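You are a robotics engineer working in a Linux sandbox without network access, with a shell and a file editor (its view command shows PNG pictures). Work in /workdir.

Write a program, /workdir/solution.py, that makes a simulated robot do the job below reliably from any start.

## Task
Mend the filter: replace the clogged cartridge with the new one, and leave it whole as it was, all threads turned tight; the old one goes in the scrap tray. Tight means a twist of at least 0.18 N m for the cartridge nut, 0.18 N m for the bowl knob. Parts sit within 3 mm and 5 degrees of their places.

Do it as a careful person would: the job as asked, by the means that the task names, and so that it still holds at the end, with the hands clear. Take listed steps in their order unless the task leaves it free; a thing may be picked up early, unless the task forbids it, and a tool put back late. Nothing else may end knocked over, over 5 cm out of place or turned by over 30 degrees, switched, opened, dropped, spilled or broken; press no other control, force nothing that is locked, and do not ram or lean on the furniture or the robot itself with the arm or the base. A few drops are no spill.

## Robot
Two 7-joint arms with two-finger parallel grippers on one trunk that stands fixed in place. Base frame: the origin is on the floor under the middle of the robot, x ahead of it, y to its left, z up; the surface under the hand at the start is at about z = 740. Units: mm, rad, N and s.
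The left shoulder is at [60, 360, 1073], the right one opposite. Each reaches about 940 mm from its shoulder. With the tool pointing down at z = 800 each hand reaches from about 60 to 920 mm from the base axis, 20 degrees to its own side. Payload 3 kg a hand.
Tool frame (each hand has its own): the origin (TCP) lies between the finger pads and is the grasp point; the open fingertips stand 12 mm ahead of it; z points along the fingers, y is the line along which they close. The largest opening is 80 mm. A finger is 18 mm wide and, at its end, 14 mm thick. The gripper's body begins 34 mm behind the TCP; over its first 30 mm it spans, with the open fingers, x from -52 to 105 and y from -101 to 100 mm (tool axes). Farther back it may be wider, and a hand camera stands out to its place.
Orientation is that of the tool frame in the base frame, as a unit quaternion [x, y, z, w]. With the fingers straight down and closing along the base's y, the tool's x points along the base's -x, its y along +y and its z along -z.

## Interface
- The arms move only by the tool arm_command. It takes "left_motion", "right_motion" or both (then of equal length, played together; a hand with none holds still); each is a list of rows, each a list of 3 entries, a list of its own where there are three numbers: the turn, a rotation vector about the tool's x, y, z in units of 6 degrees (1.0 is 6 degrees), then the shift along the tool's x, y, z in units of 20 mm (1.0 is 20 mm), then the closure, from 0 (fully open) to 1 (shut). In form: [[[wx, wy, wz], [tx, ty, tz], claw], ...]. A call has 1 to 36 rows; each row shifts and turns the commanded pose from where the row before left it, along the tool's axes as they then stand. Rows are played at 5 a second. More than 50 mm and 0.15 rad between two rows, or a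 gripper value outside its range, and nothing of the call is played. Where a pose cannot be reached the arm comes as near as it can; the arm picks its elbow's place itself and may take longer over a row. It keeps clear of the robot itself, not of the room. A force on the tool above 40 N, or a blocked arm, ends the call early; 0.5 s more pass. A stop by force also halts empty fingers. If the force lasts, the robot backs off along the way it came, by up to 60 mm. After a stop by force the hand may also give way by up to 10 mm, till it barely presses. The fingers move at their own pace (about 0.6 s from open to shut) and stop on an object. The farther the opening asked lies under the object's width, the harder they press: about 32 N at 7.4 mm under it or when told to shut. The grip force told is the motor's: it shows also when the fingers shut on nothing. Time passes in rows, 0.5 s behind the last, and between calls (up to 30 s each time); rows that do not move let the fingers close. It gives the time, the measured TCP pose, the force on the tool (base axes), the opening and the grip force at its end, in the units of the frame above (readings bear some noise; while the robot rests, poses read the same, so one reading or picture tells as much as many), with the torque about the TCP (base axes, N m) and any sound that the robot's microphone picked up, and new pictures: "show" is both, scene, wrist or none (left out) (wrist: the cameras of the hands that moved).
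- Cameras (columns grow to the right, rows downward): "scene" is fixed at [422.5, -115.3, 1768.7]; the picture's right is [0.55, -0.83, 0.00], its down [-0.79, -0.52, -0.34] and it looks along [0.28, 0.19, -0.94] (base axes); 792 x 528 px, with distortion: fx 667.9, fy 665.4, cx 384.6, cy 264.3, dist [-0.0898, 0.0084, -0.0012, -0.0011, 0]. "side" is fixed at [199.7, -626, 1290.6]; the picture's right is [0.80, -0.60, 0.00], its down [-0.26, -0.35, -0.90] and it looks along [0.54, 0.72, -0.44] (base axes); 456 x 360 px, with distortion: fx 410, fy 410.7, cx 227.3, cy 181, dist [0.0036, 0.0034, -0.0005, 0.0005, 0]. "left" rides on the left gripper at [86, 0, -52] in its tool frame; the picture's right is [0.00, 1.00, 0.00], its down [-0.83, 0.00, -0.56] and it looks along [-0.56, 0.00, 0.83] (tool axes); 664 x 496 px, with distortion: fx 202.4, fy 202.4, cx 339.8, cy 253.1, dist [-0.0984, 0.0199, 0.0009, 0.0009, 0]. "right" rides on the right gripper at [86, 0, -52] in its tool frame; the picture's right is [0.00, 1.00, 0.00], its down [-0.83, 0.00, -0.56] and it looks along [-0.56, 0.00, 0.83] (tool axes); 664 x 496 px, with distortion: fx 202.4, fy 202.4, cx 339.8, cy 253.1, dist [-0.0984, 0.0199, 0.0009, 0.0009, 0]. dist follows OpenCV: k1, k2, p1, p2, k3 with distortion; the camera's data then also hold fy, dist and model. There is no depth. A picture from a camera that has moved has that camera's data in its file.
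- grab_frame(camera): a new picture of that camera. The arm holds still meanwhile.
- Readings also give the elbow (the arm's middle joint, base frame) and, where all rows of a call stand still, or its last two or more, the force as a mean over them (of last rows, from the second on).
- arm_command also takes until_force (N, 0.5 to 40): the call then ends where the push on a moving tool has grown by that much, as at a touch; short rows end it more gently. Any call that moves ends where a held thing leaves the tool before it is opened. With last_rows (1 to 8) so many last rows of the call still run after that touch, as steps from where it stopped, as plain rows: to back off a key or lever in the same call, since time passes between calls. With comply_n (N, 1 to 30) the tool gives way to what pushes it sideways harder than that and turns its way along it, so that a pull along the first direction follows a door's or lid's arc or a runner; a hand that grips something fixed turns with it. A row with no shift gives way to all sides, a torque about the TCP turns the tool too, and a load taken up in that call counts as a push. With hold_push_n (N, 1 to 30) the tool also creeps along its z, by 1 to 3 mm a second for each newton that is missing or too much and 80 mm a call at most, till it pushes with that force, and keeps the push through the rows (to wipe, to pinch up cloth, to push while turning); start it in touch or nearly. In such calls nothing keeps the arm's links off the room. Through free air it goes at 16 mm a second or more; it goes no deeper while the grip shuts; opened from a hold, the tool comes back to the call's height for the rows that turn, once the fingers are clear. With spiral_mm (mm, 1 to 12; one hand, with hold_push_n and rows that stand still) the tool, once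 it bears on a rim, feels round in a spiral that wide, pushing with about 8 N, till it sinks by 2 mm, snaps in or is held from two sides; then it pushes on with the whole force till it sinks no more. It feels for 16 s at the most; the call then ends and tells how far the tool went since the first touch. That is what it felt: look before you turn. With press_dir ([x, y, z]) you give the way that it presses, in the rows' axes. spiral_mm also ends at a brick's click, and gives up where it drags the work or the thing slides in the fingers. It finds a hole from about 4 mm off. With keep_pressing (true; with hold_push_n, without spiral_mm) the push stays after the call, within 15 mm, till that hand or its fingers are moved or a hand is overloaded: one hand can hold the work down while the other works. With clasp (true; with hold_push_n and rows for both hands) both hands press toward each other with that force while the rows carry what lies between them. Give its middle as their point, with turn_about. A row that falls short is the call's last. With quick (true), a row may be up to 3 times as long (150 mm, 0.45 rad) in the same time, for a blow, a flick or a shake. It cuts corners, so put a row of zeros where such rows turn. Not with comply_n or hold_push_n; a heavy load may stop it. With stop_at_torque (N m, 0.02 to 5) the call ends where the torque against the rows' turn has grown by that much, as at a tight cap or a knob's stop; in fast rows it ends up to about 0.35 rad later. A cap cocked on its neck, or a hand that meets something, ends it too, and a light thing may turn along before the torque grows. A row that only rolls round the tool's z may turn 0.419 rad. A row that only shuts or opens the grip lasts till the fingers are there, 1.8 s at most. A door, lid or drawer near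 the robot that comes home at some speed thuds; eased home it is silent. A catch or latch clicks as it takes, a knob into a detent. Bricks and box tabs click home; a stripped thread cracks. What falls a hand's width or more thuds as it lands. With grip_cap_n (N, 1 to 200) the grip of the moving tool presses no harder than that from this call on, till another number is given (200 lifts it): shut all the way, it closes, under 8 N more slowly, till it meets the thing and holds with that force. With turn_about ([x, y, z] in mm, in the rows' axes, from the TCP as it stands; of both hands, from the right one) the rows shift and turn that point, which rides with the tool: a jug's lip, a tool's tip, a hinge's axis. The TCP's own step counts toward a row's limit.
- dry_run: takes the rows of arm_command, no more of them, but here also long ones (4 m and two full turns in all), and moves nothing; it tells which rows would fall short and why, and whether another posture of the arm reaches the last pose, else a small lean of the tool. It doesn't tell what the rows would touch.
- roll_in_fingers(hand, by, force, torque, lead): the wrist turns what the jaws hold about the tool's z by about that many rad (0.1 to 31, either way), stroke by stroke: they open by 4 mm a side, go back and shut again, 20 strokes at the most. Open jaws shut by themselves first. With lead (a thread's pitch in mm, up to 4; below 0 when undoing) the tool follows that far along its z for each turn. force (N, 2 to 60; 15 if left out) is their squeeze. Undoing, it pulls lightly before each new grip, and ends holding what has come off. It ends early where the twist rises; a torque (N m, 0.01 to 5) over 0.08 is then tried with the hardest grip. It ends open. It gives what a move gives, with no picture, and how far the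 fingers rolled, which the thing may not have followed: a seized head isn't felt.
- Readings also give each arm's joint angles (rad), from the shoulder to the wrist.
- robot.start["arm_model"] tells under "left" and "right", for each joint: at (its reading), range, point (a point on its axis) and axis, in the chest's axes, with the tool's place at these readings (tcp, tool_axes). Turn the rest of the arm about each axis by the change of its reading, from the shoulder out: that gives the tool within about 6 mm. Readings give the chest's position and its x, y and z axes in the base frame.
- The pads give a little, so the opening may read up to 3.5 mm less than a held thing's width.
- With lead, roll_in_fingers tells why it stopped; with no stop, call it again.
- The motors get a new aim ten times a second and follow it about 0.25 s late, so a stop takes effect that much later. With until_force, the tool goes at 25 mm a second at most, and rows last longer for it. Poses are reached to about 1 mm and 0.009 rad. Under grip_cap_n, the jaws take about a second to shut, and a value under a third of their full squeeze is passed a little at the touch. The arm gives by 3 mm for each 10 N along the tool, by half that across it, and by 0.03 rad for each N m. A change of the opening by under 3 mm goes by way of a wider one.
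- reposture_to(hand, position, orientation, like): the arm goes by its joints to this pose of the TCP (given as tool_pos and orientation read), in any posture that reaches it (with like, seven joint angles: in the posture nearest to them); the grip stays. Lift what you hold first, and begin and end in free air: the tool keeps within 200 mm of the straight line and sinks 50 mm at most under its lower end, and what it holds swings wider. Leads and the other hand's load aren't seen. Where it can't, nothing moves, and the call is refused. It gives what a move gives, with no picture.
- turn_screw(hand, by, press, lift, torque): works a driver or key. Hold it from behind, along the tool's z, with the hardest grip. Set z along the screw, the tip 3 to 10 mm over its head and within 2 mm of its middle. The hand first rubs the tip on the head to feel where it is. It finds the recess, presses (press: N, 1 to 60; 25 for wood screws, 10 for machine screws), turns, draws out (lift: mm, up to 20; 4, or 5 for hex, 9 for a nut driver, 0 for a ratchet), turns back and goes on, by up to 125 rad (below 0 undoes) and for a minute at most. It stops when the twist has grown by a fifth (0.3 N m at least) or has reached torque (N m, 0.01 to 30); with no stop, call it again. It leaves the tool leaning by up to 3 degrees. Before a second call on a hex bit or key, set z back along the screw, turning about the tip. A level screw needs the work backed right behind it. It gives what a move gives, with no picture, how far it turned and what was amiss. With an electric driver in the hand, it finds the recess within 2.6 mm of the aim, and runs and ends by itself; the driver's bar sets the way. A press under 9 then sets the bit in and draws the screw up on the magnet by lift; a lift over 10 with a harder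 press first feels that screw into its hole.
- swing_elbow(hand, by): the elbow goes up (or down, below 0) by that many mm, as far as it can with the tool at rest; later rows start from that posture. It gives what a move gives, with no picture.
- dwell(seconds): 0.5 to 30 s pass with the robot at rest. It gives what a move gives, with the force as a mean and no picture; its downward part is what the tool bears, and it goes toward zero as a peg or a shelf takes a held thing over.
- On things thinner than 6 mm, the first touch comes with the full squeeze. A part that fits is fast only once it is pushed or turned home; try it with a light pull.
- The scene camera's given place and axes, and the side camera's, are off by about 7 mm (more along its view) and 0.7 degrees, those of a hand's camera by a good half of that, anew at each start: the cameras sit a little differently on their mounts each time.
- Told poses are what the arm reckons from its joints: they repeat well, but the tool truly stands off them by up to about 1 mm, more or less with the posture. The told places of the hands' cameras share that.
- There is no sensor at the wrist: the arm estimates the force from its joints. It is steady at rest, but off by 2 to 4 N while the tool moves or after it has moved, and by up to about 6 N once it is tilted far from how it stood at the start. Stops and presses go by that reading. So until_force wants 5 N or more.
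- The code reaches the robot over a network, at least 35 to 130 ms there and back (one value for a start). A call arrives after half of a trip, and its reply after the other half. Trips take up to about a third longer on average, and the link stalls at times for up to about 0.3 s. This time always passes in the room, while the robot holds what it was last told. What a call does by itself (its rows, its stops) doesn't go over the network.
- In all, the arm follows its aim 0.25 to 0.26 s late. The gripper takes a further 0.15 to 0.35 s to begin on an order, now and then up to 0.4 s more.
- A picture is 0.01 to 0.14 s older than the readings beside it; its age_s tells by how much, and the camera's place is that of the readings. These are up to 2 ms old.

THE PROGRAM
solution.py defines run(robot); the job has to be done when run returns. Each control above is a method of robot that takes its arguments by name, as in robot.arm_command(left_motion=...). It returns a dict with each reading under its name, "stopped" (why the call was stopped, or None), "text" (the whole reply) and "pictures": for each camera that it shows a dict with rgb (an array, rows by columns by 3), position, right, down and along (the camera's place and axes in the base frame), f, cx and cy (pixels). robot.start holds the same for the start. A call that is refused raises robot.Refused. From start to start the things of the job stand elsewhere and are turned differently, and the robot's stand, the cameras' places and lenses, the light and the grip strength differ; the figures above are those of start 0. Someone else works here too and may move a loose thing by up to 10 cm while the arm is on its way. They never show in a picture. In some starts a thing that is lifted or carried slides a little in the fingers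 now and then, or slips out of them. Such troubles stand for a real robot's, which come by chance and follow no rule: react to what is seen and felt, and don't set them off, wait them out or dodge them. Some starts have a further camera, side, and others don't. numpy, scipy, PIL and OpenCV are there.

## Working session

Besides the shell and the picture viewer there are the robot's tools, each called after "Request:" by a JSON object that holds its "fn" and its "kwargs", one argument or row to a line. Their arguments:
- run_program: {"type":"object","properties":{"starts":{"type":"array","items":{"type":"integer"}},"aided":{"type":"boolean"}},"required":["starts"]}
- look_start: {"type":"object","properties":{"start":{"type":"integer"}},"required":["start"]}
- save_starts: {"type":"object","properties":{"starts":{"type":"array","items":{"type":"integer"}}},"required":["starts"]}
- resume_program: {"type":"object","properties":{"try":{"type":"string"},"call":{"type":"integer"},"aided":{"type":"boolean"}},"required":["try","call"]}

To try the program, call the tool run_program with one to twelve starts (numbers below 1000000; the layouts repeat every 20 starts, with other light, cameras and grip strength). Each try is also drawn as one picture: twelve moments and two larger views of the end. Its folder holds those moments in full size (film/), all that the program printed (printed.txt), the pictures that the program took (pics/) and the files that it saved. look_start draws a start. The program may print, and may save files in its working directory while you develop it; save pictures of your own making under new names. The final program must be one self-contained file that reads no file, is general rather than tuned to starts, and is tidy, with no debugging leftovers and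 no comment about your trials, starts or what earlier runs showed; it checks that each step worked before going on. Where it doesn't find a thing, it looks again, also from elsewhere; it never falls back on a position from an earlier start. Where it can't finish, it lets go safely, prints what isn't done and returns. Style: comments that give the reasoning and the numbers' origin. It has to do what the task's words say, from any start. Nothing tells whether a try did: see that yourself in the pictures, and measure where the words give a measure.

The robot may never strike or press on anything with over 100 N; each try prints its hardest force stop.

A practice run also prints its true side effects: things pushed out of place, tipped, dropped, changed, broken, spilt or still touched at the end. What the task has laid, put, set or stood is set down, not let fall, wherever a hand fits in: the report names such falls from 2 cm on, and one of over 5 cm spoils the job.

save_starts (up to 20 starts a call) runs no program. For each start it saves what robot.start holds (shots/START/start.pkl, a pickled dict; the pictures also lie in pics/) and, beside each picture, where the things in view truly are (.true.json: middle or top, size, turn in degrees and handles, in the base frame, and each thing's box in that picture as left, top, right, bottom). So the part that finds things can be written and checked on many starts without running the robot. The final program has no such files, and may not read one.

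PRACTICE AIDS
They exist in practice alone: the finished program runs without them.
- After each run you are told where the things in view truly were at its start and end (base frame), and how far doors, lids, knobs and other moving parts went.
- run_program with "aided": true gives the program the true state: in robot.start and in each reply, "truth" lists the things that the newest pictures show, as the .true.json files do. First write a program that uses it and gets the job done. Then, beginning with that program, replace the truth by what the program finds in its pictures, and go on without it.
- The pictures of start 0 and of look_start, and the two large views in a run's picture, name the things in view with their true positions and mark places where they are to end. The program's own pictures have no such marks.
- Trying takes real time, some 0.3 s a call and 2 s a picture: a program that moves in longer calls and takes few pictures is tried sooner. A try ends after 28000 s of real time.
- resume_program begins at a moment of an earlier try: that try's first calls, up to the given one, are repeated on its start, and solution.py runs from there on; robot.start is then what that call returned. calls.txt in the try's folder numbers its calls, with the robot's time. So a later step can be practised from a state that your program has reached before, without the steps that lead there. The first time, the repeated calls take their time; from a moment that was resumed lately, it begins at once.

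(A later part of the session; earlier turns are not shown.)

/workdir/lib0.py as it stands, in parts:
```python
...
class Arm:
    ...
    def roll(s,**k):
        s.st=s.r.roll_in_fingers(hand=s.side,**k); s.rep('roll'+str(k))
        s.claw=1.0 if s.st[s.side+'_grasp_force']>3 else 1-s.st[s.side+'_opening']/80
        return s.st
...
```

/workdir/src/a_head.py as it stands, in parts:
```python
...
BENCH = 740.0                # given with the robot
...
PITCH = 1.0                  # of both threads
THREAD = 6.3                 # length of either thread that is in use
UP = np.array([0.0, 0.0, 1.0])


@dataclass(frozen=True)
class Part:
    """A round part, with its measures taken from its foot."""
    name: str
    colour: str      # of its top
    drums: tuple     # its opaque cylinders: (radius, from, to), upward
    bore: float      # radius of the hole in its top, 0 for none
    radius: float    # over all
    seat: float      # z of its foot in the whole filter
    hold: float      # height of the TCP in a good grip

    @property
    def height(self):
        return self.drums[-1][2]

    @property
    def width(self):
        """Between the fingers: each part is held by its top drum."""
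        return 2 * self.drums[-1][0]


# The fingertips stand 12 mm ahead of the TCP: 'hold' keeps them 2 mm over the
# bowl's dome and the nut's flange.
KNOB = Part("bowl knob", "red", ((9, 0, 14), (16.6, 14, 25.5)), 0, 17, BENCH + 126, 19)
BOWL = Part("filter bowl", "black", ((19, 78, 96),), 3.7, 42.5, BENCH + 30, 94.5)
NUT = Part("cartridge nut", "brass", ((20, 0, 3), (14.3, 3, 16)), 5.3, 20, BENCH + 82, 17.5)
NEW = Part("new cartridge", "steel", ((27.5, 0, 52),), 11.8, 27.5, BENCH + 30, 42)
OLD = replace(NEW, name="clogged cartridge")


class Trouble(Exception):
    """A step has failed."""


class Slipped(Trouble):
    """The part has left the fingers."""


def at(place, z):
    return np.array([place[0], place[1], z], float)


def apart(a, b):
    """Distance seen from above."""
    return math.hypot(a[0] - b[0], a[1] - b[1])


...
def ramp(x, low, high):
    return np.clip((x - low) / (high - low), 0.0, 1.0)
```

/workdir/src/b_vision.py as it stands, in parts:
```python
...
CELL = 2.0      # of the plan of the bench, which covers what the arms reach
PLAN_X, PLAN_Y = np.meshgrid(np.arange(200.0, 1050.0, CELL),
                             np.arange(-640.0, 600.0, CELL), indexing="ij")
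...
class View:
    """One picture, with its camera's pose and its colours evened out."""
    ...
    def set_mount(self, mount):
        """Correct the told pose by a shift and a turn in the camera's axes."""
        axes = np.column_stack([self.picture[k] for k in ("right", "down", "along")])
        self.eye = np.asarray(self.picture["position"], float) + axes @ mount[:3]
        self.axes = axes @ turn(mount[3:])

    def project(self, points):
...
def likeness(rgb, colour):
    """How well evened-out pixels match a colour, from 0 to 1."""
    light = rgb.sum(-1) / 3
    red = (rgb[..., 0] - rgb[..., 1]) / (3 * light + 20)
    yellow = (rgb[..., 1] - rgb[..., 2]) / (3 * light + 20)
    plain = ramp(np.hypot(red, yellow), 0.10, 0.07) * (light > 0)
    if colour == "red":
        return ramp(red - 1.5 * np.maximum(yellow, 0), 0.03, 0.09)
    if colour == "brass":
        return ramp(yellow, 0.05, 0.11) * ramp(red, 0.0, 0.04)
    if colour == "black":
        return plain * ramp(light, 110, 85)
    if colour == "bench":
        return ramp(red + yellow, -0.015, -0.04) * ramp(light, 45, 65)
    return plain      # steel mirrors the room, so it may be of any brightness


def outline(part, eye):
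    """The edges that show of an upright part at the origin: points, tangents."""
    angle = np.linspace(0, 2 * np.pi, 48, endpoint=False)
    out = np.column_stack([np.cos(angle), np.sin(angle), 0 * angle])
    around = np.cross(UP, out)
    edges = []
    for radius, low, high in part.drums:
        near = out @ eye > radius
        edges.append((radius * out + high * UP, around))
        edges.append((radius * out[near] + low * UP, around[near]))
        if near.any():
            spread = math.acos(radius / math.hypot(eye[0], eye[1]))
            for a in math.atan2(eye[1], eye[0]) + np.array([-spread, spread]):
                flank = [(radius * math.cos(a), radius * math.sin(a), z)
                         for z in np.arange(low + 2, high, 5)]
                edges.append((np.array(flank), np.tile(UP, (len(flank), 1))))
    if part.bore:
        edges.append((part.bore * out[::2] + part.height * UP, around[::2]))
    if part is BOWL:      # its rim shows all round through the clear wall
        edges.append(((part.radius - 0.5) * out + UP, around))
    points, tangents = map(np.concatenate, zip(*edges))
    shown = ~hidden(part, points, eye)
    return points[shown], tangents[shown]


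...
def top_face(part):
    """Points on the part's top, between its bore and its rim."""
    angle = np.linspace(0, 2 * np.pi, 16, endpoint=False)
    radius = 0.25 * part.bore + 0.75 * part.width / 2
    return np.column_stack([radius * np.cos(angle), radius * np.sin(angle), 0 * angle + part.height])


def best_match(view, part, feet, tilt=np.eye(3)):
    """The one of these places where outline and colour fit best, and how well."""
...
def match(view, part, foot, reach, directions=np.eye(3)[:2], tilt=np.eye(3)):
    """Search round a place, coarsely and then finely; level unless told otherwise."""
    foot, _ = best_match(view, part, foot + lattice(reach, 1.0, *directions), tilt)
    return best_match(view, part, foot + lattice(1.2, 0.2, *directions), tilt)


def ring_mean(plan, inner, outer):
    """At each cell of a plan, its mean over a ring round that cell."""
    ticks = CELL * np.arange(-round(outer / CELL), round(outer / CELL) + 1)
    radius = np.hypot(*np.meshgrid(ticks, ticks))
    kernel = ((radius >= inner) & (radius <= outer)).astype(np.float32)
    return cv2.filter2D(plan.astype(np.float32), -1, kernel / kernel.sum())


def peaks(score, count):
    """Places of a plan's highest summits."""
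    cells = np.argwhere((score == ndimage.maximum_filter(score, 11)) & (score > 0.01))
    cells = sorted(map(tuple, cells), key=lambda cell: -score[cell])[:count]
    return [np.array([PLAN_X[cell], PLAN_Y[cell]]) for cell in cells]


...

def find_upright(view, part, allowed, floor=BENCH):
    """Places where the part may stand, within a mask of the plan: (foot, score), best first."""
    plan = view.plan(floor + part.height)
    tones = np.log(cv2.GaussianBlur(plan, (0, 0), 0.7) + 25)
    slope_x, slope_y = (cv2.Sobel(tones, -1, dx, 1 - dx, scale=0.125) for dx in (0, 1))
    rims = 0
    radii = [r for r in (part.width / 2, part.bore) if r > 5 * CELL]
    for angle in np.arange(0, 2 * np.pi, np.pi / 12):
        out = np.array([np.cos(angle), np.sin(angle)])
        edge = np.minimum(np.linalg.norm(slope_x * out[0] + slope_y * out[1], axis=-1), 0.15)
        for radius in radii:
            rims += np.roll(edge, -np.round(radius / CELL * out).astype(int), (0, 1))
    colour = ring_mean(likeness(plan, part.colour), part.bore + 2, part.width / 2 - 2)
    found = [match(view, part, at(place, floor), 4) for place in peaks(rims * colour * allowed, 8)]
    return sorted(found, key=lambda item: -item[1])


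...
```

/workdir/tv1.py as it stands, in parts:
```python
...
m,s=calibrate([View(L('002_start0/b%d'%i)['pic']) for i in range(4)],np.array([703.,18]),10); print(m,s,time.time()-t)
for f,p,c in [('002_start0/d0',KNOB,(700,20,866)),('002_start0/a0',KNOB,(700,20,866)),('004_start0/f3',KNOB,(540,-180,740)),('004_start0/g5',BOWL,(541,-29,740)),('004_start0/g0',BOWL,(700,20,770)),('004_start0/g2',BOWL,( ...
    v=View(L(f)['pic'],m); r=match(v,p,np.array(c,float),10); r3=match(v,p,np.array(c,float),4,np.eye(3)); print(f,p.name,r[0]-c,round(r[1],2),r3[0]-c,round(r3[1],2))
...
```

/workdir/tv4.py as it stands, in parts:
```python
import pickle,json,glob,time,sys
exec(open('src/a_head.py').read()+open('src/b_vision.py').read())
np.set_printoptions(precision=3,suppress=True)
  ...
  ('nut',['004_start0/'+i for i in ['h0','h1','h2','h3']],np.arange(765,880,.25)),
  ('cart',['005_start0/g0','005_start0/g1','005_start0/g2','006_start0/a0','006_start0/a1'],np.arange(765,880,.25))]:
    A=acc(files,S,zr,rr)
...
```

View /workdir/v/m.png

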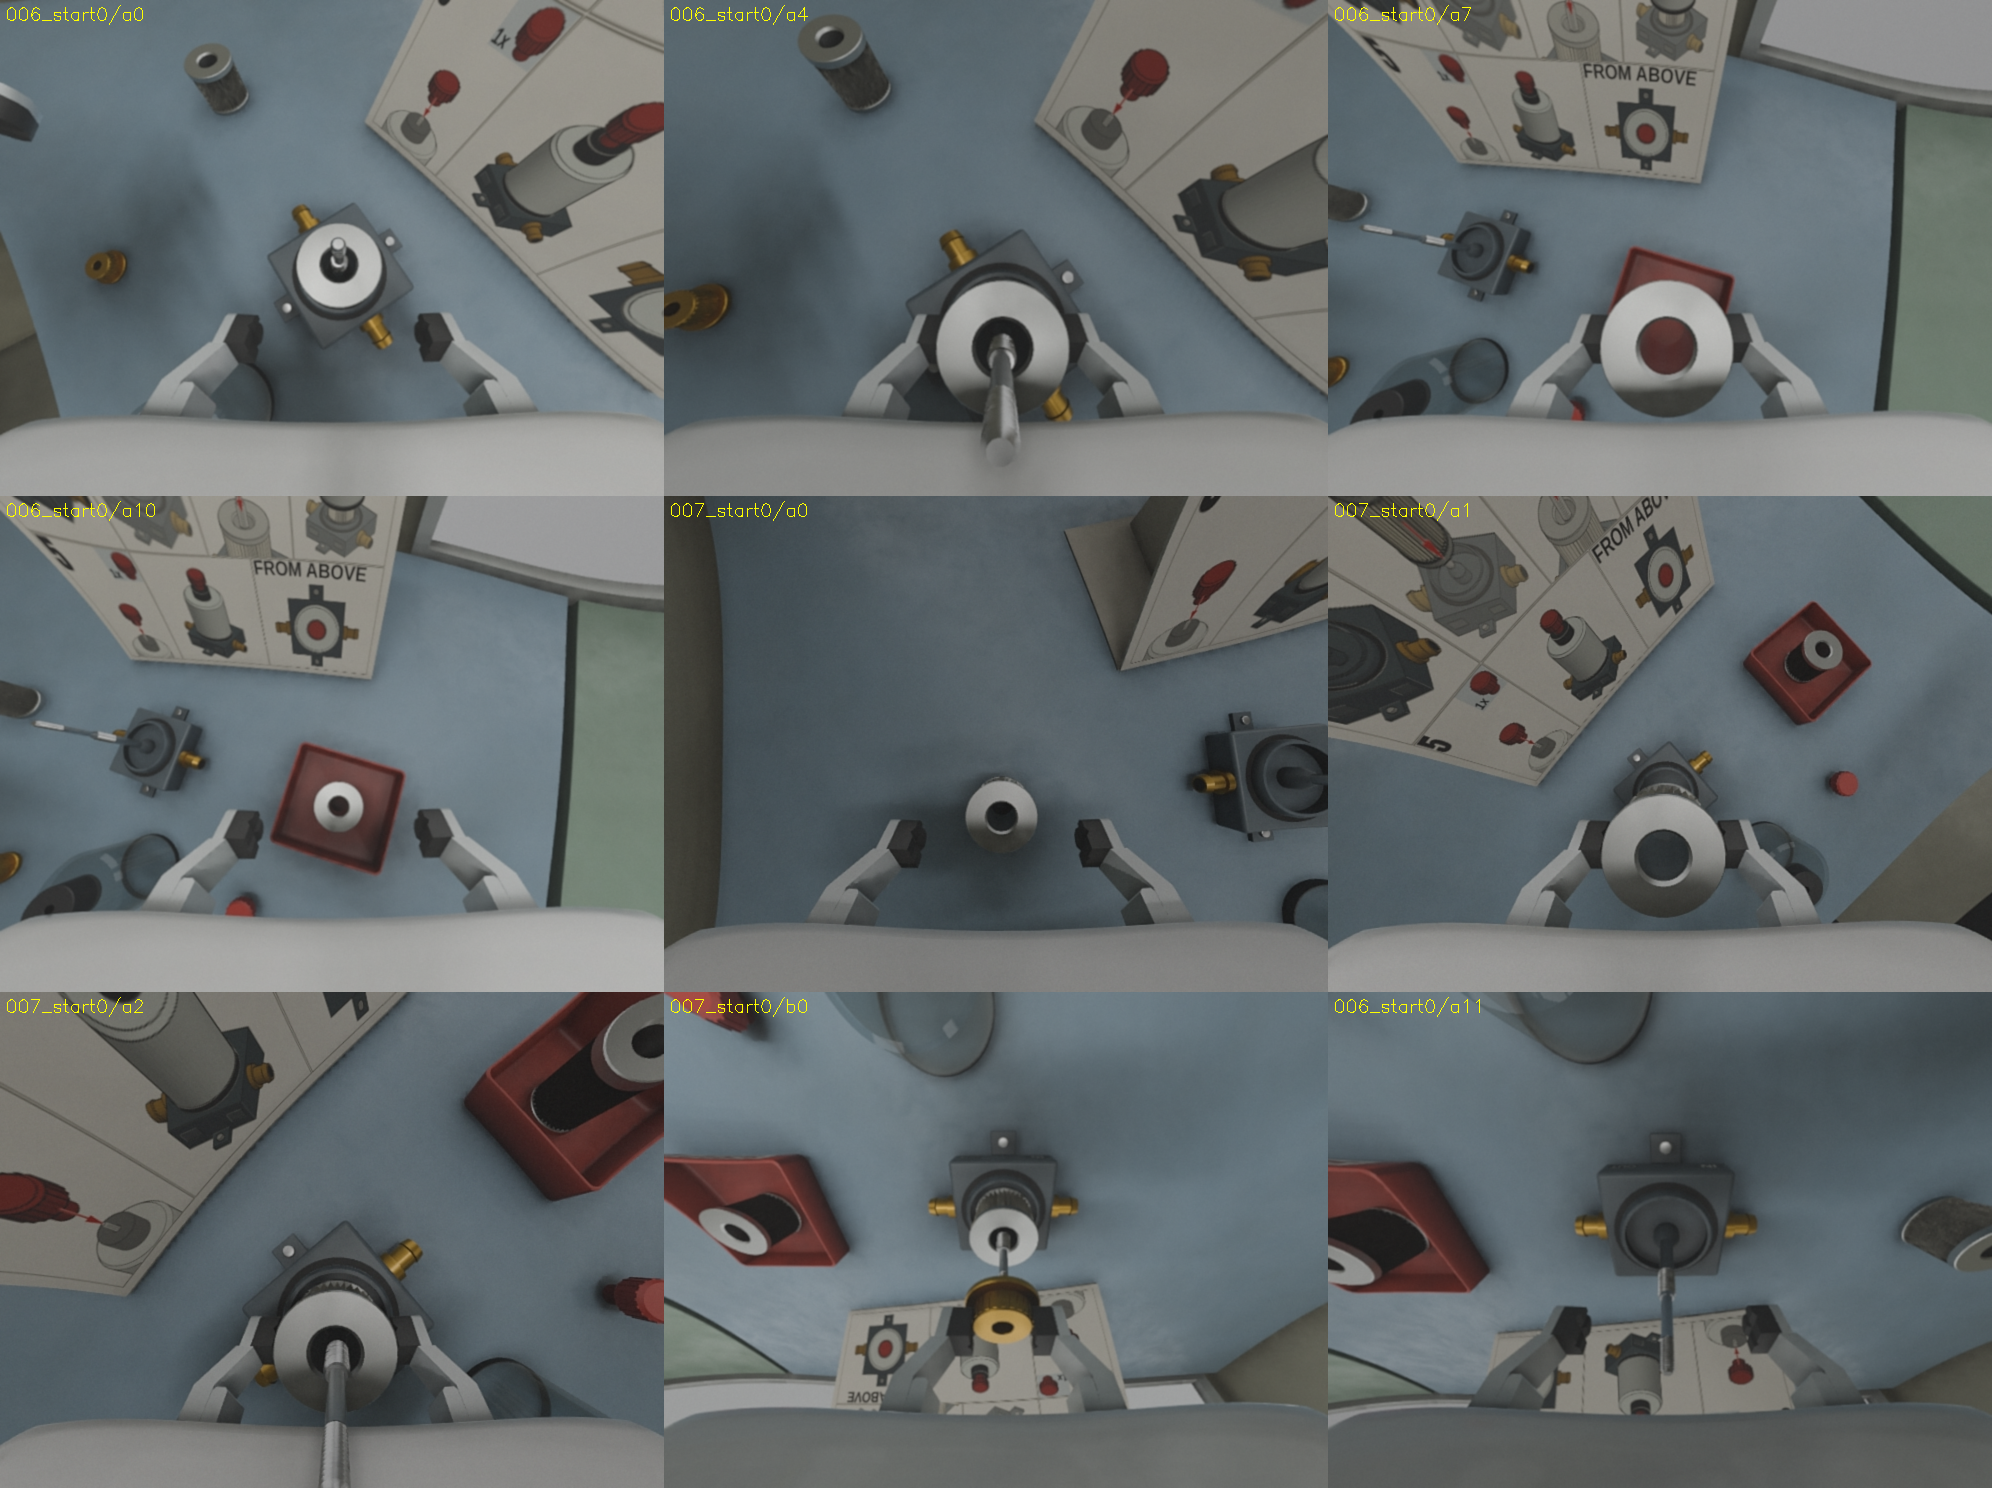

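```bash
cd /workdir; ls runs/007_start0/pics | head -5; cat runs/007_start0/pics/$(ls runs/007_start0/pics | grep json | head -1); cat runs/007_start0/calls.txt | tail -5
python3 - <<'EOF'
s=open('src/b_vision.py').read()
i=s.index('def find_upright')
s=s[:i]+'''def find_leaflet(view):
    """Points along the outline of the leaflet, a large paper-coloured patch on the bench."""
    plan = view.plan(BENCH)
    paper = ring_mean(likeness(plan, "paper"), 0, 10) > 0.6
    bench = ring_mean(likeness(plan, "bench"), 0, 10) > 0.6
    border = paper & ndimage.binary_dilation(bench, iterations=8)
    return np.column_stack([PLAN_X[border], PLAN_Y[border]])[::20]


def find_upright(view, part, allowed, floor=BENCH):
    """Where the part most likely stands, within a mask of the plan: its foot, and a score."""
    plan = view.plan(floor + part.height)
    tones = np.log(cv2.GaussianBlur(plan, (0, 0), 0.7) + 25)
    slope_x, slope_y = (cv2.Sobel(tones, -1, dx, 1 - dx, scale=0.125) for dx in (0, 1))
    rims = 0
    radii = [r for r in (part.width / 2, part.bore) if r > 5 * CELL]
    for angle in np.arange(0, 2 * np.pi, np.pi / 12):
        out = np.array([np.cos(angle), np.sin(angle)])
        edge = np.minimum(np.linalg.norm(slope_x * out[0] + slope_y * out[1], axis=-1), 0.15)
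        for radius in radii:
            rims += np.roll(edge, -np.round(radius / CELL * out).astype(int), (0, 1))
    colour = ring_mean(likeness(plan, part.colour), part.bore + 2, part.width / 2 - 2)
    if floor == BENCH:      # the parts drawn on the leaflet have no bench round them
        allowed = allowed & (ring_mean(likeness(plan, "bench"), part.radius + 8, part.radius + 30) > 0.3)
    found = [match(view, part, at(place, floor), 4) for place in peaks(rims * colour * allowed, 6)]
    return max(found, key=lambda item: item[1], default=(None, 0.0))


def calibrate(views, stud, doubt):
    """A hand camera's mounting error and the stud's place, from views of the seated knob.

    The error turns with the hand and the stud doesn't, so views from several
    sides tell the two apart.  doubt is how far off the given place may be."""
    spread = np.array([3.0] * 3 + [0.005] * 3 + [doubt] * 2)      # as told of the mounts
    middle = 20 * UP      # of the knob's head

    def misses(x, pixels):
        for view in views:
            view.set_mount(x[:6])
        knob = at(stud + x[6:], KNOB.seat) + middle
        return np.concatenate([x / spread] + [(view.project(knob) - pixel) / 0.7
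                                              for view, pixel in zip(views, pixels)])

    x = np.zeros(8)
    for reach in (doubt + 14, 3):
        pixels = [view.project(match(view, KNOB, at(stud + x[6:], KNOB.seat), reach)[0] + middle)
                  for view in views]
        x = least_squares(misses, x, x_scale=spread, args=(pixels,)).x
        worst = abs(misses(x, pixels)).max()
    if worst > 5:
        raise Trouble("the views of the filter do not agree")
    return x[:6], stud + x[6:]
'''
s=s.replace('''    if colour == "bench":''','''    if colour == "paper":
        return ramp(yellow, 0.0, 0.015) * ramp(light, 115, 135)
    if colour == "bench":''')
open('src/b_vision.py','w').write(s)
EOF
cat > tv2.py <<'EOF'
import pickle,json,glob,time
exec(open('src/a_head.py').read()+open('src/b_vision.py').read())
np.set_printoptions(precision=3,suppress=True)
L=lambda f:pickle.load(open('runs/'+f+'.pkl','rb'))
for names in (['a0'],['a0','b0','b1','b2','b3','c0','d0'],['a0','b1','b3','d0']):
    t=time.time();m,s=calibrate([View(L('002_start0/'+i)['pic']) for i in names],np.array([703.,18]),10); print(m,s,time.time()-t)
ims=[]
for f,p,c in [('002_start0/d0',KNOB,(700,20,866)),('002_start0/c0',KNOB,(700,20,866)),('002_start0/c0',BOWL,(700,20,770)),('002_start0/b1',KNOB,(700,20,866)),('004_start0/f1',KNOB,(700,20,920)),('004_start0/f3',KNOB,(540,-180,740)),('004_start0/g5',BOWL,(541,-29,740)),('004_start0/g3',BOWL,(700,20,906.3)),('004_start0/g2',BOWL,(700,20,770)),('004_start0/h0',NUT,(700,20,822)),('004_start0/h2',NUT,(700,20,822)),('004_start0/h4',NUT,(700,20,822)),('005_start0/f3',NUT,(480,170,740)),('005_start0/g1',NEW,(700,20,770)),('006_start0/a0',NEW,(700,20,770))]:
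    v=View(L(f)['pic'],m); r=match(v,p,np.array(c,float),10); r3=match(v,p,np.array(c,float),4,np.eye(3)); print(f,p.name,r[0]-c,round(r[1],2),r3[0]-c,round(r3[1],2))
    c=r[0]; uv=v.project(outline(p,v.eye-c)[0]+c); lo=uv.min(0); hi=uv.max(0); sz=max(hi-lo)+10; sc=380/sz; o=(lo+hi)/2-sz/2
    im=cv2.warpAffine(v.picture['rgb'][:,:,::-1],np.array([[sc,0,-o[0]*sc],[0,sc,-o[1]*sc]]),(380,380),flags=cv2.INTER_CUBIC)
    im=(255*(im/255.)**0.7).astype('u1')
    for u in (uv-o)*sc: cv2.circle(im,tuple(np.round(u).astype(int)),1,(0,255,0),-1)
    ims.append(im)
cv2.imwrite('v/a.png',np.vstack([np.hstack(ims[i:i+5]) for i in range(0,15,5)]))
EOF
python3 tv2.py
```

```text
162_left.json
162_left.png
167_left.json
167_left.png
170_left.json
{"position": [737.6, 297.3, 944.2], "right": [-0.0923, -0.9957, 0.0006], "down": [-0.9935, 0.0921, -0.0675], "along": [0.0672, -0.0067, -0.9977], "f": 202.4, "cx": 339.8, "cy": 253.1, "fy": 202.4, "dist": [-0.0984, 0.0199, 0.0009, 0.0009, 0], "model": "radial", "age_s": 0.042}162 685.8 s grab_frame
163 748.7 s roll_in_fingers
164 748.8 s grab_frame
165 784.7 s roll_in_fingers
166 784.9 s grab_frame
[-0.017  0.547  0.071 -0.    -0.    -0.   ] [697.533  18.178] 0.11196494102478027
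[ 0.61   1.707  1.114 -0.001  0.004  0.002] [699.945  19.872] 0.5824408531188965
[ 0.738  1.774  1.004 -0.002  0.003  0.002] [699.911  20.057] 0.24530410766601562
002_start0/d0 bowl knob [0.  0.2 0. ] 0.53 [ 0.2  0.2 -0.2] 0.53
002_start0/c0 bowl knob [10.6  0.   0. ] 0.85 [-2.8  0.  -0.8] 0.84
002_start0/c0 filter bowl [-0.2 -0.4  0. ] 0.59 [ 0.  -0.8 -0.2] 0.59
002_start0/b1 bowl knob [0. 0. 0.] 0.82 [ 0.  -0.2  0.4] 0.82
004_start0/f1 bowl knob [0.8 0.4 0. ] 0.42 [ 2.   0.2 -0.8] 0.43
004_start0/f3 bowl knob [0.4 0.  0. ] 0.81 [0.4 0.  0. ] 0.81
004_start0/g5 filter bowl [ 0.8 -0.6  0. ] 0.63 [ 3.  -0.8 -2.2] 0.67
004_start0/g3 filter bowl [ 2.4 -0.2  0. ] 0.67 [ 2.6 -0.2 -0.2] 0.68
004_start0/g2 filter bowl [1.  0.2 0. ] 0.46 [ 3.4 -0.2 -1.2] 0.48
004_start0/h0 cartridge nut [ 1.2 -0.4  0. ] 0.64 [ 5.2 -0.4 -1.6] 0.67
004_start0/h2 cartridge nut [1.8 0.  0. ] 0.8 [ 2.4  0.  -0.6] 0.8
004_start0/h4 cartridge nut [2.2 0.2 0. ] 0.68 [ 4.2  0.  -1. ] 0.69
005_start0/f3 cartridge nut [ 1.4 -0.4  0. ] 0.85 [ 1.4 -0.4 -0.2] 0.85
005_start0/g1 new cartridge [ 1.  -0.2  0. ] 0.67 [ 1.8 -0.2 -0.8] 0.68
006_start0/a0 new cartridge [-1.2 -1.   0. ] 0.9 [-1.  -0.6 -2.4] 0.92
```

View /workdir/v/a.png

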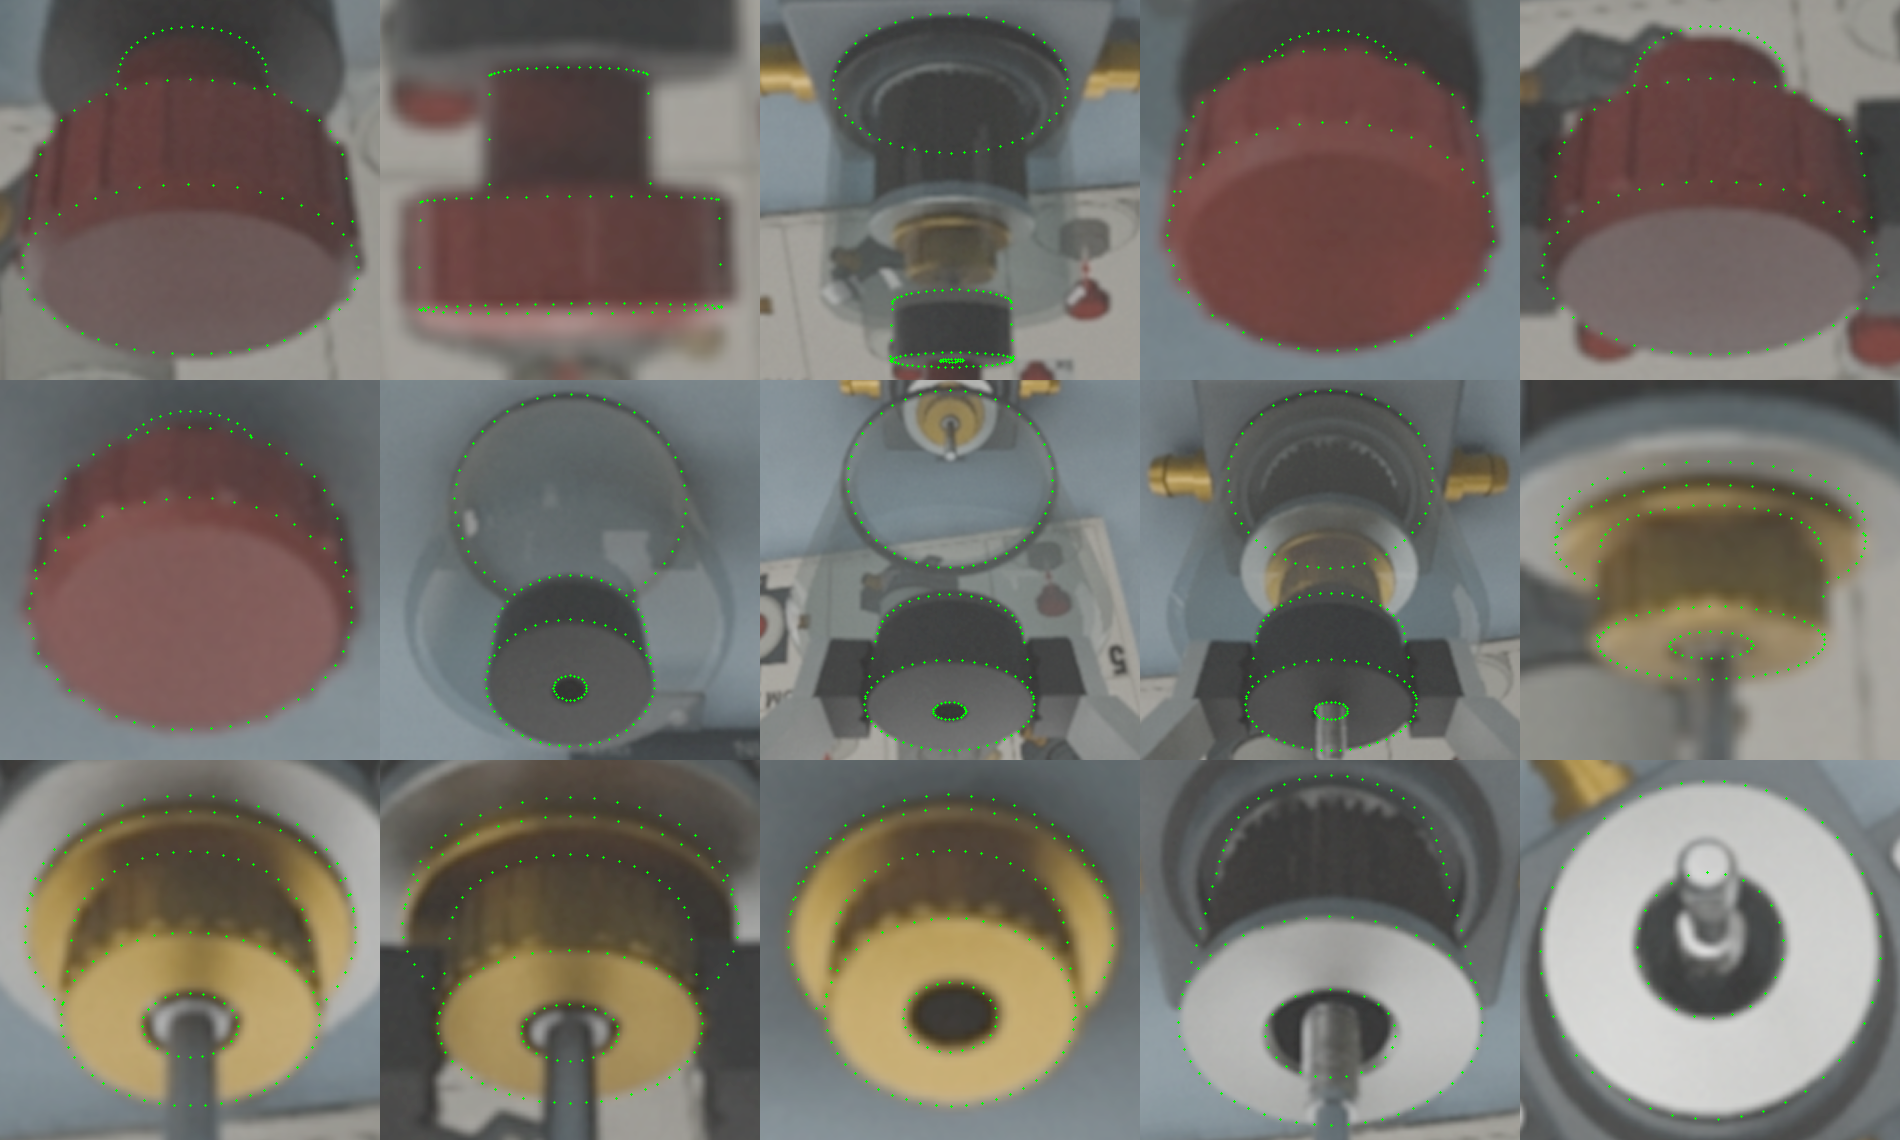

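```bash
cd /workdir; cat > tv5.py <<'EOF'
import pickle,json,glob,time
exec(open('src/a_head.py').read()+open('src/b_vision.py').read().replace("part is BOWL","part.name==BOWL.name"))
from scipy.optimize import minimize
np.set_printoptions(precision=2,suppress=True)
L=lambda f:pickle.load(open('runs/'+f+'.pkl','rb'))
m=np.array([0.178,1.181,-1.28,-0.002,0.007,0.006]); o=np.array([-0.45,-0.25,0])
data={'knob':[('002_start0/'+i,(700,20,866)) for i in ['a0','b0','b1','b2','b3','c0','d0']]+[('004_start0/f3',(540,-180,740))],
'bowl':[('004_start0/g5',(541,-29,740)),('004_start0/g0',(700,20,770)),('004_start0/g1',(700,20,770)),('004_start0/g2',(700,20,770)),('002_start0/c0',(700,20,770)),('004_start0/g3',(700,20,906.3))],
'nut':[('004_start0/h%d'%i,(700,20,822)) for i in range(5)]+[('005_start0/f3',(480,170,740))],
'new':[(i,(700,20,770)) for i in ['005_start0/g0','005_start0/g1','005_start0/g2','006_start0/a0','006_start0/a1']]}
mk={'knob':(lambda x:replace(KNOB,drums=((x[0],x[1],x[3]),(x[2],x[3],x[4]),(x[5],x[6],x[6]))),[9,0.5,17.2,14.5,25,15.3,27]),
'bowl':(lambda x:replace(BOWL,drums=((x[0],x[1],x[2]),),bore=x[3],radius=x[4]),[19,79,96.5,3.7,43]),
'nut':(lambda x:replace(NUT,drums=((x[0],x[1],x[2]),(x[3],x[2],x[4])),bore=x[5]),[19.5,0.5,3,14.3,16.5,5.3]),
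'new':(lambda x:replace(NEW,drums=((x[0],x[1],x[2]),),bore=x[3]),[27.5,0.5,52.5,11.8])}
for k in data:
    V=[(View(L(f)['pic'],m),np.array(c)+o) for f,c in data[k]]
    f=lambda x:-np.mean([best_match(v,mk[k][0](x),c[None])[1] for v,c in V])
    x=np.array(mk[k][1],float)
    for it in range(3):
        for i in range(len(x)):
            ds=np.arange(-1.5,1.51,.1); sc=[f(x+d*np.eye(len(x))[i]) for d in ds]; x[i]+=ds[np.argmin(sc)]
    print(k,x,f(x),[round(float(best_match(v,mk[k][0](x),c[None])[1]),2) for v,c in V])
    print([match(v,mk[k][0](x),c,3)[0]-c for v,c in V])
EOF
python3 tv5.py
```

```text
Traceback (most recent call last):
  File "/workdir/tv5.py", line 21, in <module>
    ds=np.arange(-1.5,1.51,.1); sc=[f(x+d*np.eye(len(x))[i]) for d in ds]; x[i]+=ds[np.argmin(sc)]
                                    ~^^^^^^^^^^^^^^^^^^^^^^^
  File "/workdir/tv5.py", line 17, in <lambda>
    f=lambda x:-np.mean([best_match(v,mk[k][0](x),c[None])[1] for v,c in V])
                         ~~~~~~~~~~^^^^^^^^^^^^^^^^^^^^^^^
  File "<string>", line 234, in best_match
  File "<string>", line 201, in outline
ValueError: all the input arrays must have same number of dimensions, but the array at index 0 has 2 dimension(s) and the array at index 10 has 1 dimension(s)
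```

```bash
cd /workdir; python3 - <<'EOF'
s=open('src/b_vision.py').read()
old=s[s.index("        edges.append((radius * out[near] + low * UP"):s.index("    if part.bore:")]
new='''        if near.any() and high > low:
            edges.append((radius * out[near] + low * UP, around[near]))
            spread = math.acos(radius / math.hypot(eye[0], eye[1]))
            for a in math.atan2(eye[1], eye[0]) + np.array([-spread, spread]):
                flank = np.outer(np.arange(low + 2, high, 5), UP) + radius * level(a)
                edges.append((flank, 0 * flank + UP))
'''
s=s.replace(old,new)
open('src/b_vision.py','w').write(s)
s=open('src/a_head.py').read()
s=s.replace('''def apart(''','''def level(angle):
    """The level direction at this angle from the x axis."""
    return np.stack([np.cos(angle), np.sin(angle), 0 * angle], -1)


def apart(''')
open('src/a_head.py','w').write(s)
EOF
python3 tv5.py
```

```text
knob [ 8.4  0.9 17.3 14.6 25.5 15.  27.2] -0.7414529048335228 [0.82, 0.77, 0.78, 0.76, 0.74, 0.76, 0.55, 0.77]
[array([-0.4, -0.2,  0. ]), array([0.4, 0.2, 0. ]), array([0.6, 0.2, 0. ]), array([ 0.4, -0.4,  0. ]), array([0.2, 0.4, 0. ]), array([4.2, 0. , 0. ]), array([ 0.6, -0.2,  0. ]), array([0.6, 0.2, 0. ])]
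bowl [18.3 78.  97.5  3.4 43.8] -0.578021151189169 [0.65, 0.62, 0.56, 0.51, 0.49, 0.65]
[array([-0.2, -0.6,  0. ]), array([-0.4, -0.2,  0. ]), array([0.2, 0. , 0. ]), array([ 0.2, -0.4,  0. ]), array([-1.6, -0.4,  0. ]), array([ 0.8, -0.2,  0. ])]
nut [19.8  2.7  2.8 14.3 16.8  4.8] -0.74967175330305 [0.6, 0.81, 0.79, 0.77, 0.68, 0.84]
[array([-4. ,  0.2,  0. ]), array([ 0.8, -0.2,  0. ]), array([0.6, 0.2, 0. ]), array([0.2, 0.2, 0. ]), array([1.6, 0.4, 0. ]), array([0.4, 0. , 0. ])]
new [27.2  0.6 52.8 11.5] -0.7194428416967857 [0.71, 0.68, 0.58, 0.9, 0.73]
[array([ 1.2, -0.2,  0. ]), array([ 0.2, -0.2,  0. ]), array([-1. , -0.4,  0. ]), array([-0.6, -0.4,  0. ]), array([-0.8, -0.4,  0. ])]
```

```bash
cd /workdir; python3 - <<'EOF'
s=open('src/a_head.py').read()
a=s.index('@dataclass'); b=s.index('class Trouble')
s=s[:a]+'''@dataclass(frozen=True)
class Part:
    """A round part, with its measures taken from its foot."""
    name: str
    colour: str      # of its top
    drums: tuple     # its opaque cylinders: (radius, from, to), upward
    bore: float      # radius of the hole in its top, 0 for none
    radius: float    # over all
    width: float     # between the fingers
    hold: float      # height of the TCP in a good grip
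    seat: float      # z of its foot in the whole filter
    thread: float = 0.0      # how far over its seat it comes off its thread
    lean: float = 0.0        # of the hand that holds it

    @property
    def height(self):
        return self.drums[-1][2]

    @property
    def top_radius(self):
        return self.drums[-1][0]


# The fingertips stand 12 mm ahead of the TCP: 'hold' keeps them 2 mm over the
# bowl's dome and the nut's flange.  The stud stands 55 mm out of a cartridge,
# more than the fingers are long, so there the hand leans to let it pass.
KNOB = Part("bowl knob", "red", ((8.5, 0, 13.7), (17.2, 13.7, 24.5), (15, 26, 26)),
            bore=0, radius=17.2, width=33, hold=19, seat=BENCH + 126, thread=6.3)
BOWL = Part("filter bowl", "black", ((18.7, 77.5, 96),),
            bore=3.5, radius=43, width=38, hold=94, seat=BENCH + 30)
NUT = Part("cartridge nut", "brass", ((19.8, 1, 2.2), (14.3, 2.2, 16)),
           bore=4.9, radius=20, width=28, hold=17, seat=BENCH + 82, thread=6.3)
NEW = Part("new cartridge", "steel", ((27.3, 0, 52),),
           bore=11.6, radius=27.5, width=54, hold=42, seat=BENCH + 30, lean=0.7)
OLD = replace(NEW, name="clogged cartridge")


'''+s[b:]
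s=s.replace('THREAD = 6.3                 # length of either thread that is in use\n','')
open('src/a_head.py','w').write(s)
s=open('src/b_vision.py').read()
s=s.replace('part.width / 2','part.top_radius')
s=s.replace('''    angle = np.linspace(0, 2 * np.pi, 48, endpoint=False)
    out = np.column_stack([np.cos(angle), np.sin(angle), 0 * angle])
''','''    out = level(np.linspace(0, 2 * np.pi, 48, endpoint=False))
''')
s=s.replace('''    angle = np.linspace(0, 2 * np.pi, 16, endpoint=False)
    radius = 0.25 * part.bore + 0.75 * part.top_radius
    return np.column_stack([radius * np.cos(angle), radius * np.sin(angle), 0 * angle + part.height])
''','''    radius = 0.25 * part.bore + 0.75 * part.top_radius
    return radius * level(np.linspace(0, 2 * np.pi, 16, endpoint=False)) + part.height * UP
''')
open('src/b_vision.py','w').write(s)
EOF
python3 tv2.py
cat > tv1.py <<'EOF'
import pickle,json,glob,time
exec(open('src/a_head.py').read()+open('src/b_vision.py').read())
np.set_printoptions(precision=1,suppress=True)
ims=[]
for i in range(20):
    d=pickle.load(open(f'shots/{i}/start.pkl','rb')); T={}
    for f in glob.glob(f'shots/{i}/pics/*.true.json'):
        for t in json.load(open(f))['things']:
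            if 'centre' in t: T[t['name']]=np.array(t['centre'])
    out=[]
    for c in ('scene','left','right'):
        v=View(d['pictures'][c]); S=T['bowl knob']
        f,s=find_upright(v,NEW,np.hypot(PLAN_X-S[0],PLAN_Y-S[1])>70)
        out.append((c,None if f is None else (f-T['new cartridge'])[:2],round(float(s),2)))
        if c=='scene':
            im=np.clip(v.plan(BENCH),0,255).astype('u1')[:,:,::-1].copy()
        for p in find_leaflet(v): cv2.circle(im,(int((p[1]+640)/2),int((p[0]-200)/2)),2,{'scene':(0,0,255),'left':(0,255,0),'right':(255,0,255)}[c],-1)
    ims.append(cv2.resize(im,None,fx=.6,fy=.6,interpolation=cv2.INTER_AREA))
    print(i,out)
cv2.imwrite('v/a.png',np.vstack([np.hstack(ims[i:i+5]) for i in range(0,20,5)]))
EOF
python3 tv1.py
```

```text
[ 0.016  0.442  0.055 -0.     0.    -0.   ] [698.594  17.816] 0.1628246307373047
[ 0.572  0.866  0.624 -0.001  0.004  0.003] [699.883  19.874] 0.8338508605957031
[ 0.613  0.989  0.794 -0.001  0.004  0.002] [699.819  19.881] 0.36217665672302246
002_start0/d0 bowl knob [-0.2  0.   0. ] 0.56 [-0.2  0.   0. ] 0.56
002_start0/c0 bowl knob [ 6.4 -0.2  0. ] 0.8 [ 5.2 -0.2 -0.8] 0.83
002_start0/c0 filter bowl [-1.4 -0.4  0. ] 0.56 [ 0.4  0.2 -1. ] 0.59
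002_start0/b1 bowl knob [-0.2  0.2  0. ] 0.79 [-0.2  0.   0.2] 0.79
004_start0/f1 bowl knob [0.8 0.4 0. ] 0.4 [ 1.   0.4 -0.2] 0.4
004_start0/f3 bowl knob [0.4 0.  0. ] 0.79 [0.2 0.  0.2] 0.79
004_start0/g5 filter bowl [-0.2 -0.8  0. ] 0.66 [-0.6 -0.8  0.6] 0.66
004_start0/g3 filter bowl [ 0.8 -0.2  0. ] 0.66 [-0.2 -0.2  0.6] 0.68
004_start0/g2 filter bowl [0. 0. 0.] 0.49 [0. 0. 0.] 0.49
004_start0/h0 cartridge nut [-3.  -0.2  0. ] 0.65 [ 5.2 -0.4 -2.4] 0.66
004_start0/h2 cartridge nut [0.4 0.  0. ] 0.8 [ 1.2  0.  -0.6] 0.8
004_start0/h4 cartridge nut [1.  0.4 0. ] 0.68 [ 3.4  0.4 -2.2] 0.69
005_start0/f3 cartridge nut [0.2 0.2 0. ] 0.85 [0.2 0.2 0.2] 0.85
005_start0/g1 new cartridge [-0.4 -0.4  0. ] 0.68 [ 0.2 -0.4 -0.6] 0.68
006_start0/a0 new cartridge [-0.8 -0.2  0. ] 0.92 [-0.8 -0.2 -0.8] 0.92
0 [('scene', array([ 5.2, -0.2]), 0.76), ('left', array([ 4.6, -2.8]), 0.83), ('right', array([ -5.2, -13. ]), 0.68)]
1 [('scene', array([-5. ,  3.8]), 0.87), ('left', array([-2.2,  0. ]), 0.87), ('right', array([-0.2,  2.2]), 0.76)]
2 [('scene', array([23.8,  9.6]), 0.8), ('left', array([-3.2, -4.6]), 0.81), ('right', array([-2.4,  9. ]), 0.68)]
3 [('scene', array([-12.6,   9.4]), 0.81), ('left', array([2.4, 2.6]), 0.81), ('right', array([-1.8, -8. ]), 0.74)]
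4 [('scene', array([-8.6,  4.8]), 0.82), ('left', array([ 1.8, -2.6]), 0.94), ('right', array([1.2, 3.8]), 0.68)]
5 [('scene', array([-10.,   2.]), 0.79), ('left', array([ 1.2, -0.6]), 0.84), ('right', array([ -8.6, -11.6]), 0.68)]
6 [('scene', array([  0.6, -12. ]), 0.8), ('left', array([0.2, 0. ]), 0.83), ('right', array([-0.6, -2.6]), 0.67)]
7 [('scene', array([ 9.6, 10.6]), 0.82), ('left', array([-1.2,  0.2]), 0.78), ('right', array([-2.6, -9.2]), 0.79)]
8 [('scene', array([11.4,  7.6]), 0.78), ('left', array([-3.6,  2.8]), 0.77), ('right', array([-7.2, -4.6]), 0.73)]
9 [('scene', array([-17.4,   6.4]), 0.81), ('left', array([-0.8, -3.6]), 0.93), ('right', array([  1.4, -10.6]), 0.72)]
10 [('scene', array([-1. , 12.8]), 0.78), ('left', array([-4.4, -1.6]), 0.75), ('right', array([-7. , -6.6]), 0.71)]
11 [('scene', array([ 4.8, 11.6]), 0.86), ('left', array([-0.8,  1. ]), 0.91), ('right', array([ 4.2, -4. ]), 0.7)]
12 [('scene', array([ 9.8, -5. ]), 0.84), ('left', array([-2.6, -8. ]), 0.82), ('right', array([-0.2, -9. ]), 0.72)]
13 [('scene', array([-7.2,  1. ]), 0.87), ('left', array([-1.,  2.]), 0.87), ('right', array([ 4.6, -7. ]), 0.73)]
14 [('scene', array([-14.4,  11.6]), 0.81), ('left', array([-0.6, -0.2]), 0.82), ('right', array([ 167.8, -350. ]), 0.4)]
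15 [('scene', array([20.4,  8.2]), 0.9), ('left', array([-2.6, -3.2]), 0.85), ('right', array([ 6. , -9.6]), 0.77)]
16 [('scene', array([-3.8,  6.2]), 0.77), ('left', array([ 5.2, -8. ]), 0.78), ('right', array([-3.8, -7.8]), 0.71)]
17 [('scene', array([  0.6, -12.8]), 0.85), ('left', array([-6.2, -1.2]), 0.86), ('right', array([-7.4, -8.2]), 0.66)]
18 [('scene', array([3. , 7.8]), 0.88), ('left', array([-0.2,  0. ]), 0.87), ('right', array([-2.4,  0.2]), 0.73)]
19 [('scene', array([17.4,  8. ]), 0.79), ('left', array([-3.2, -2.2]), 0.81), ('right', array([-3.8,  2. ]), 0.75)]
```

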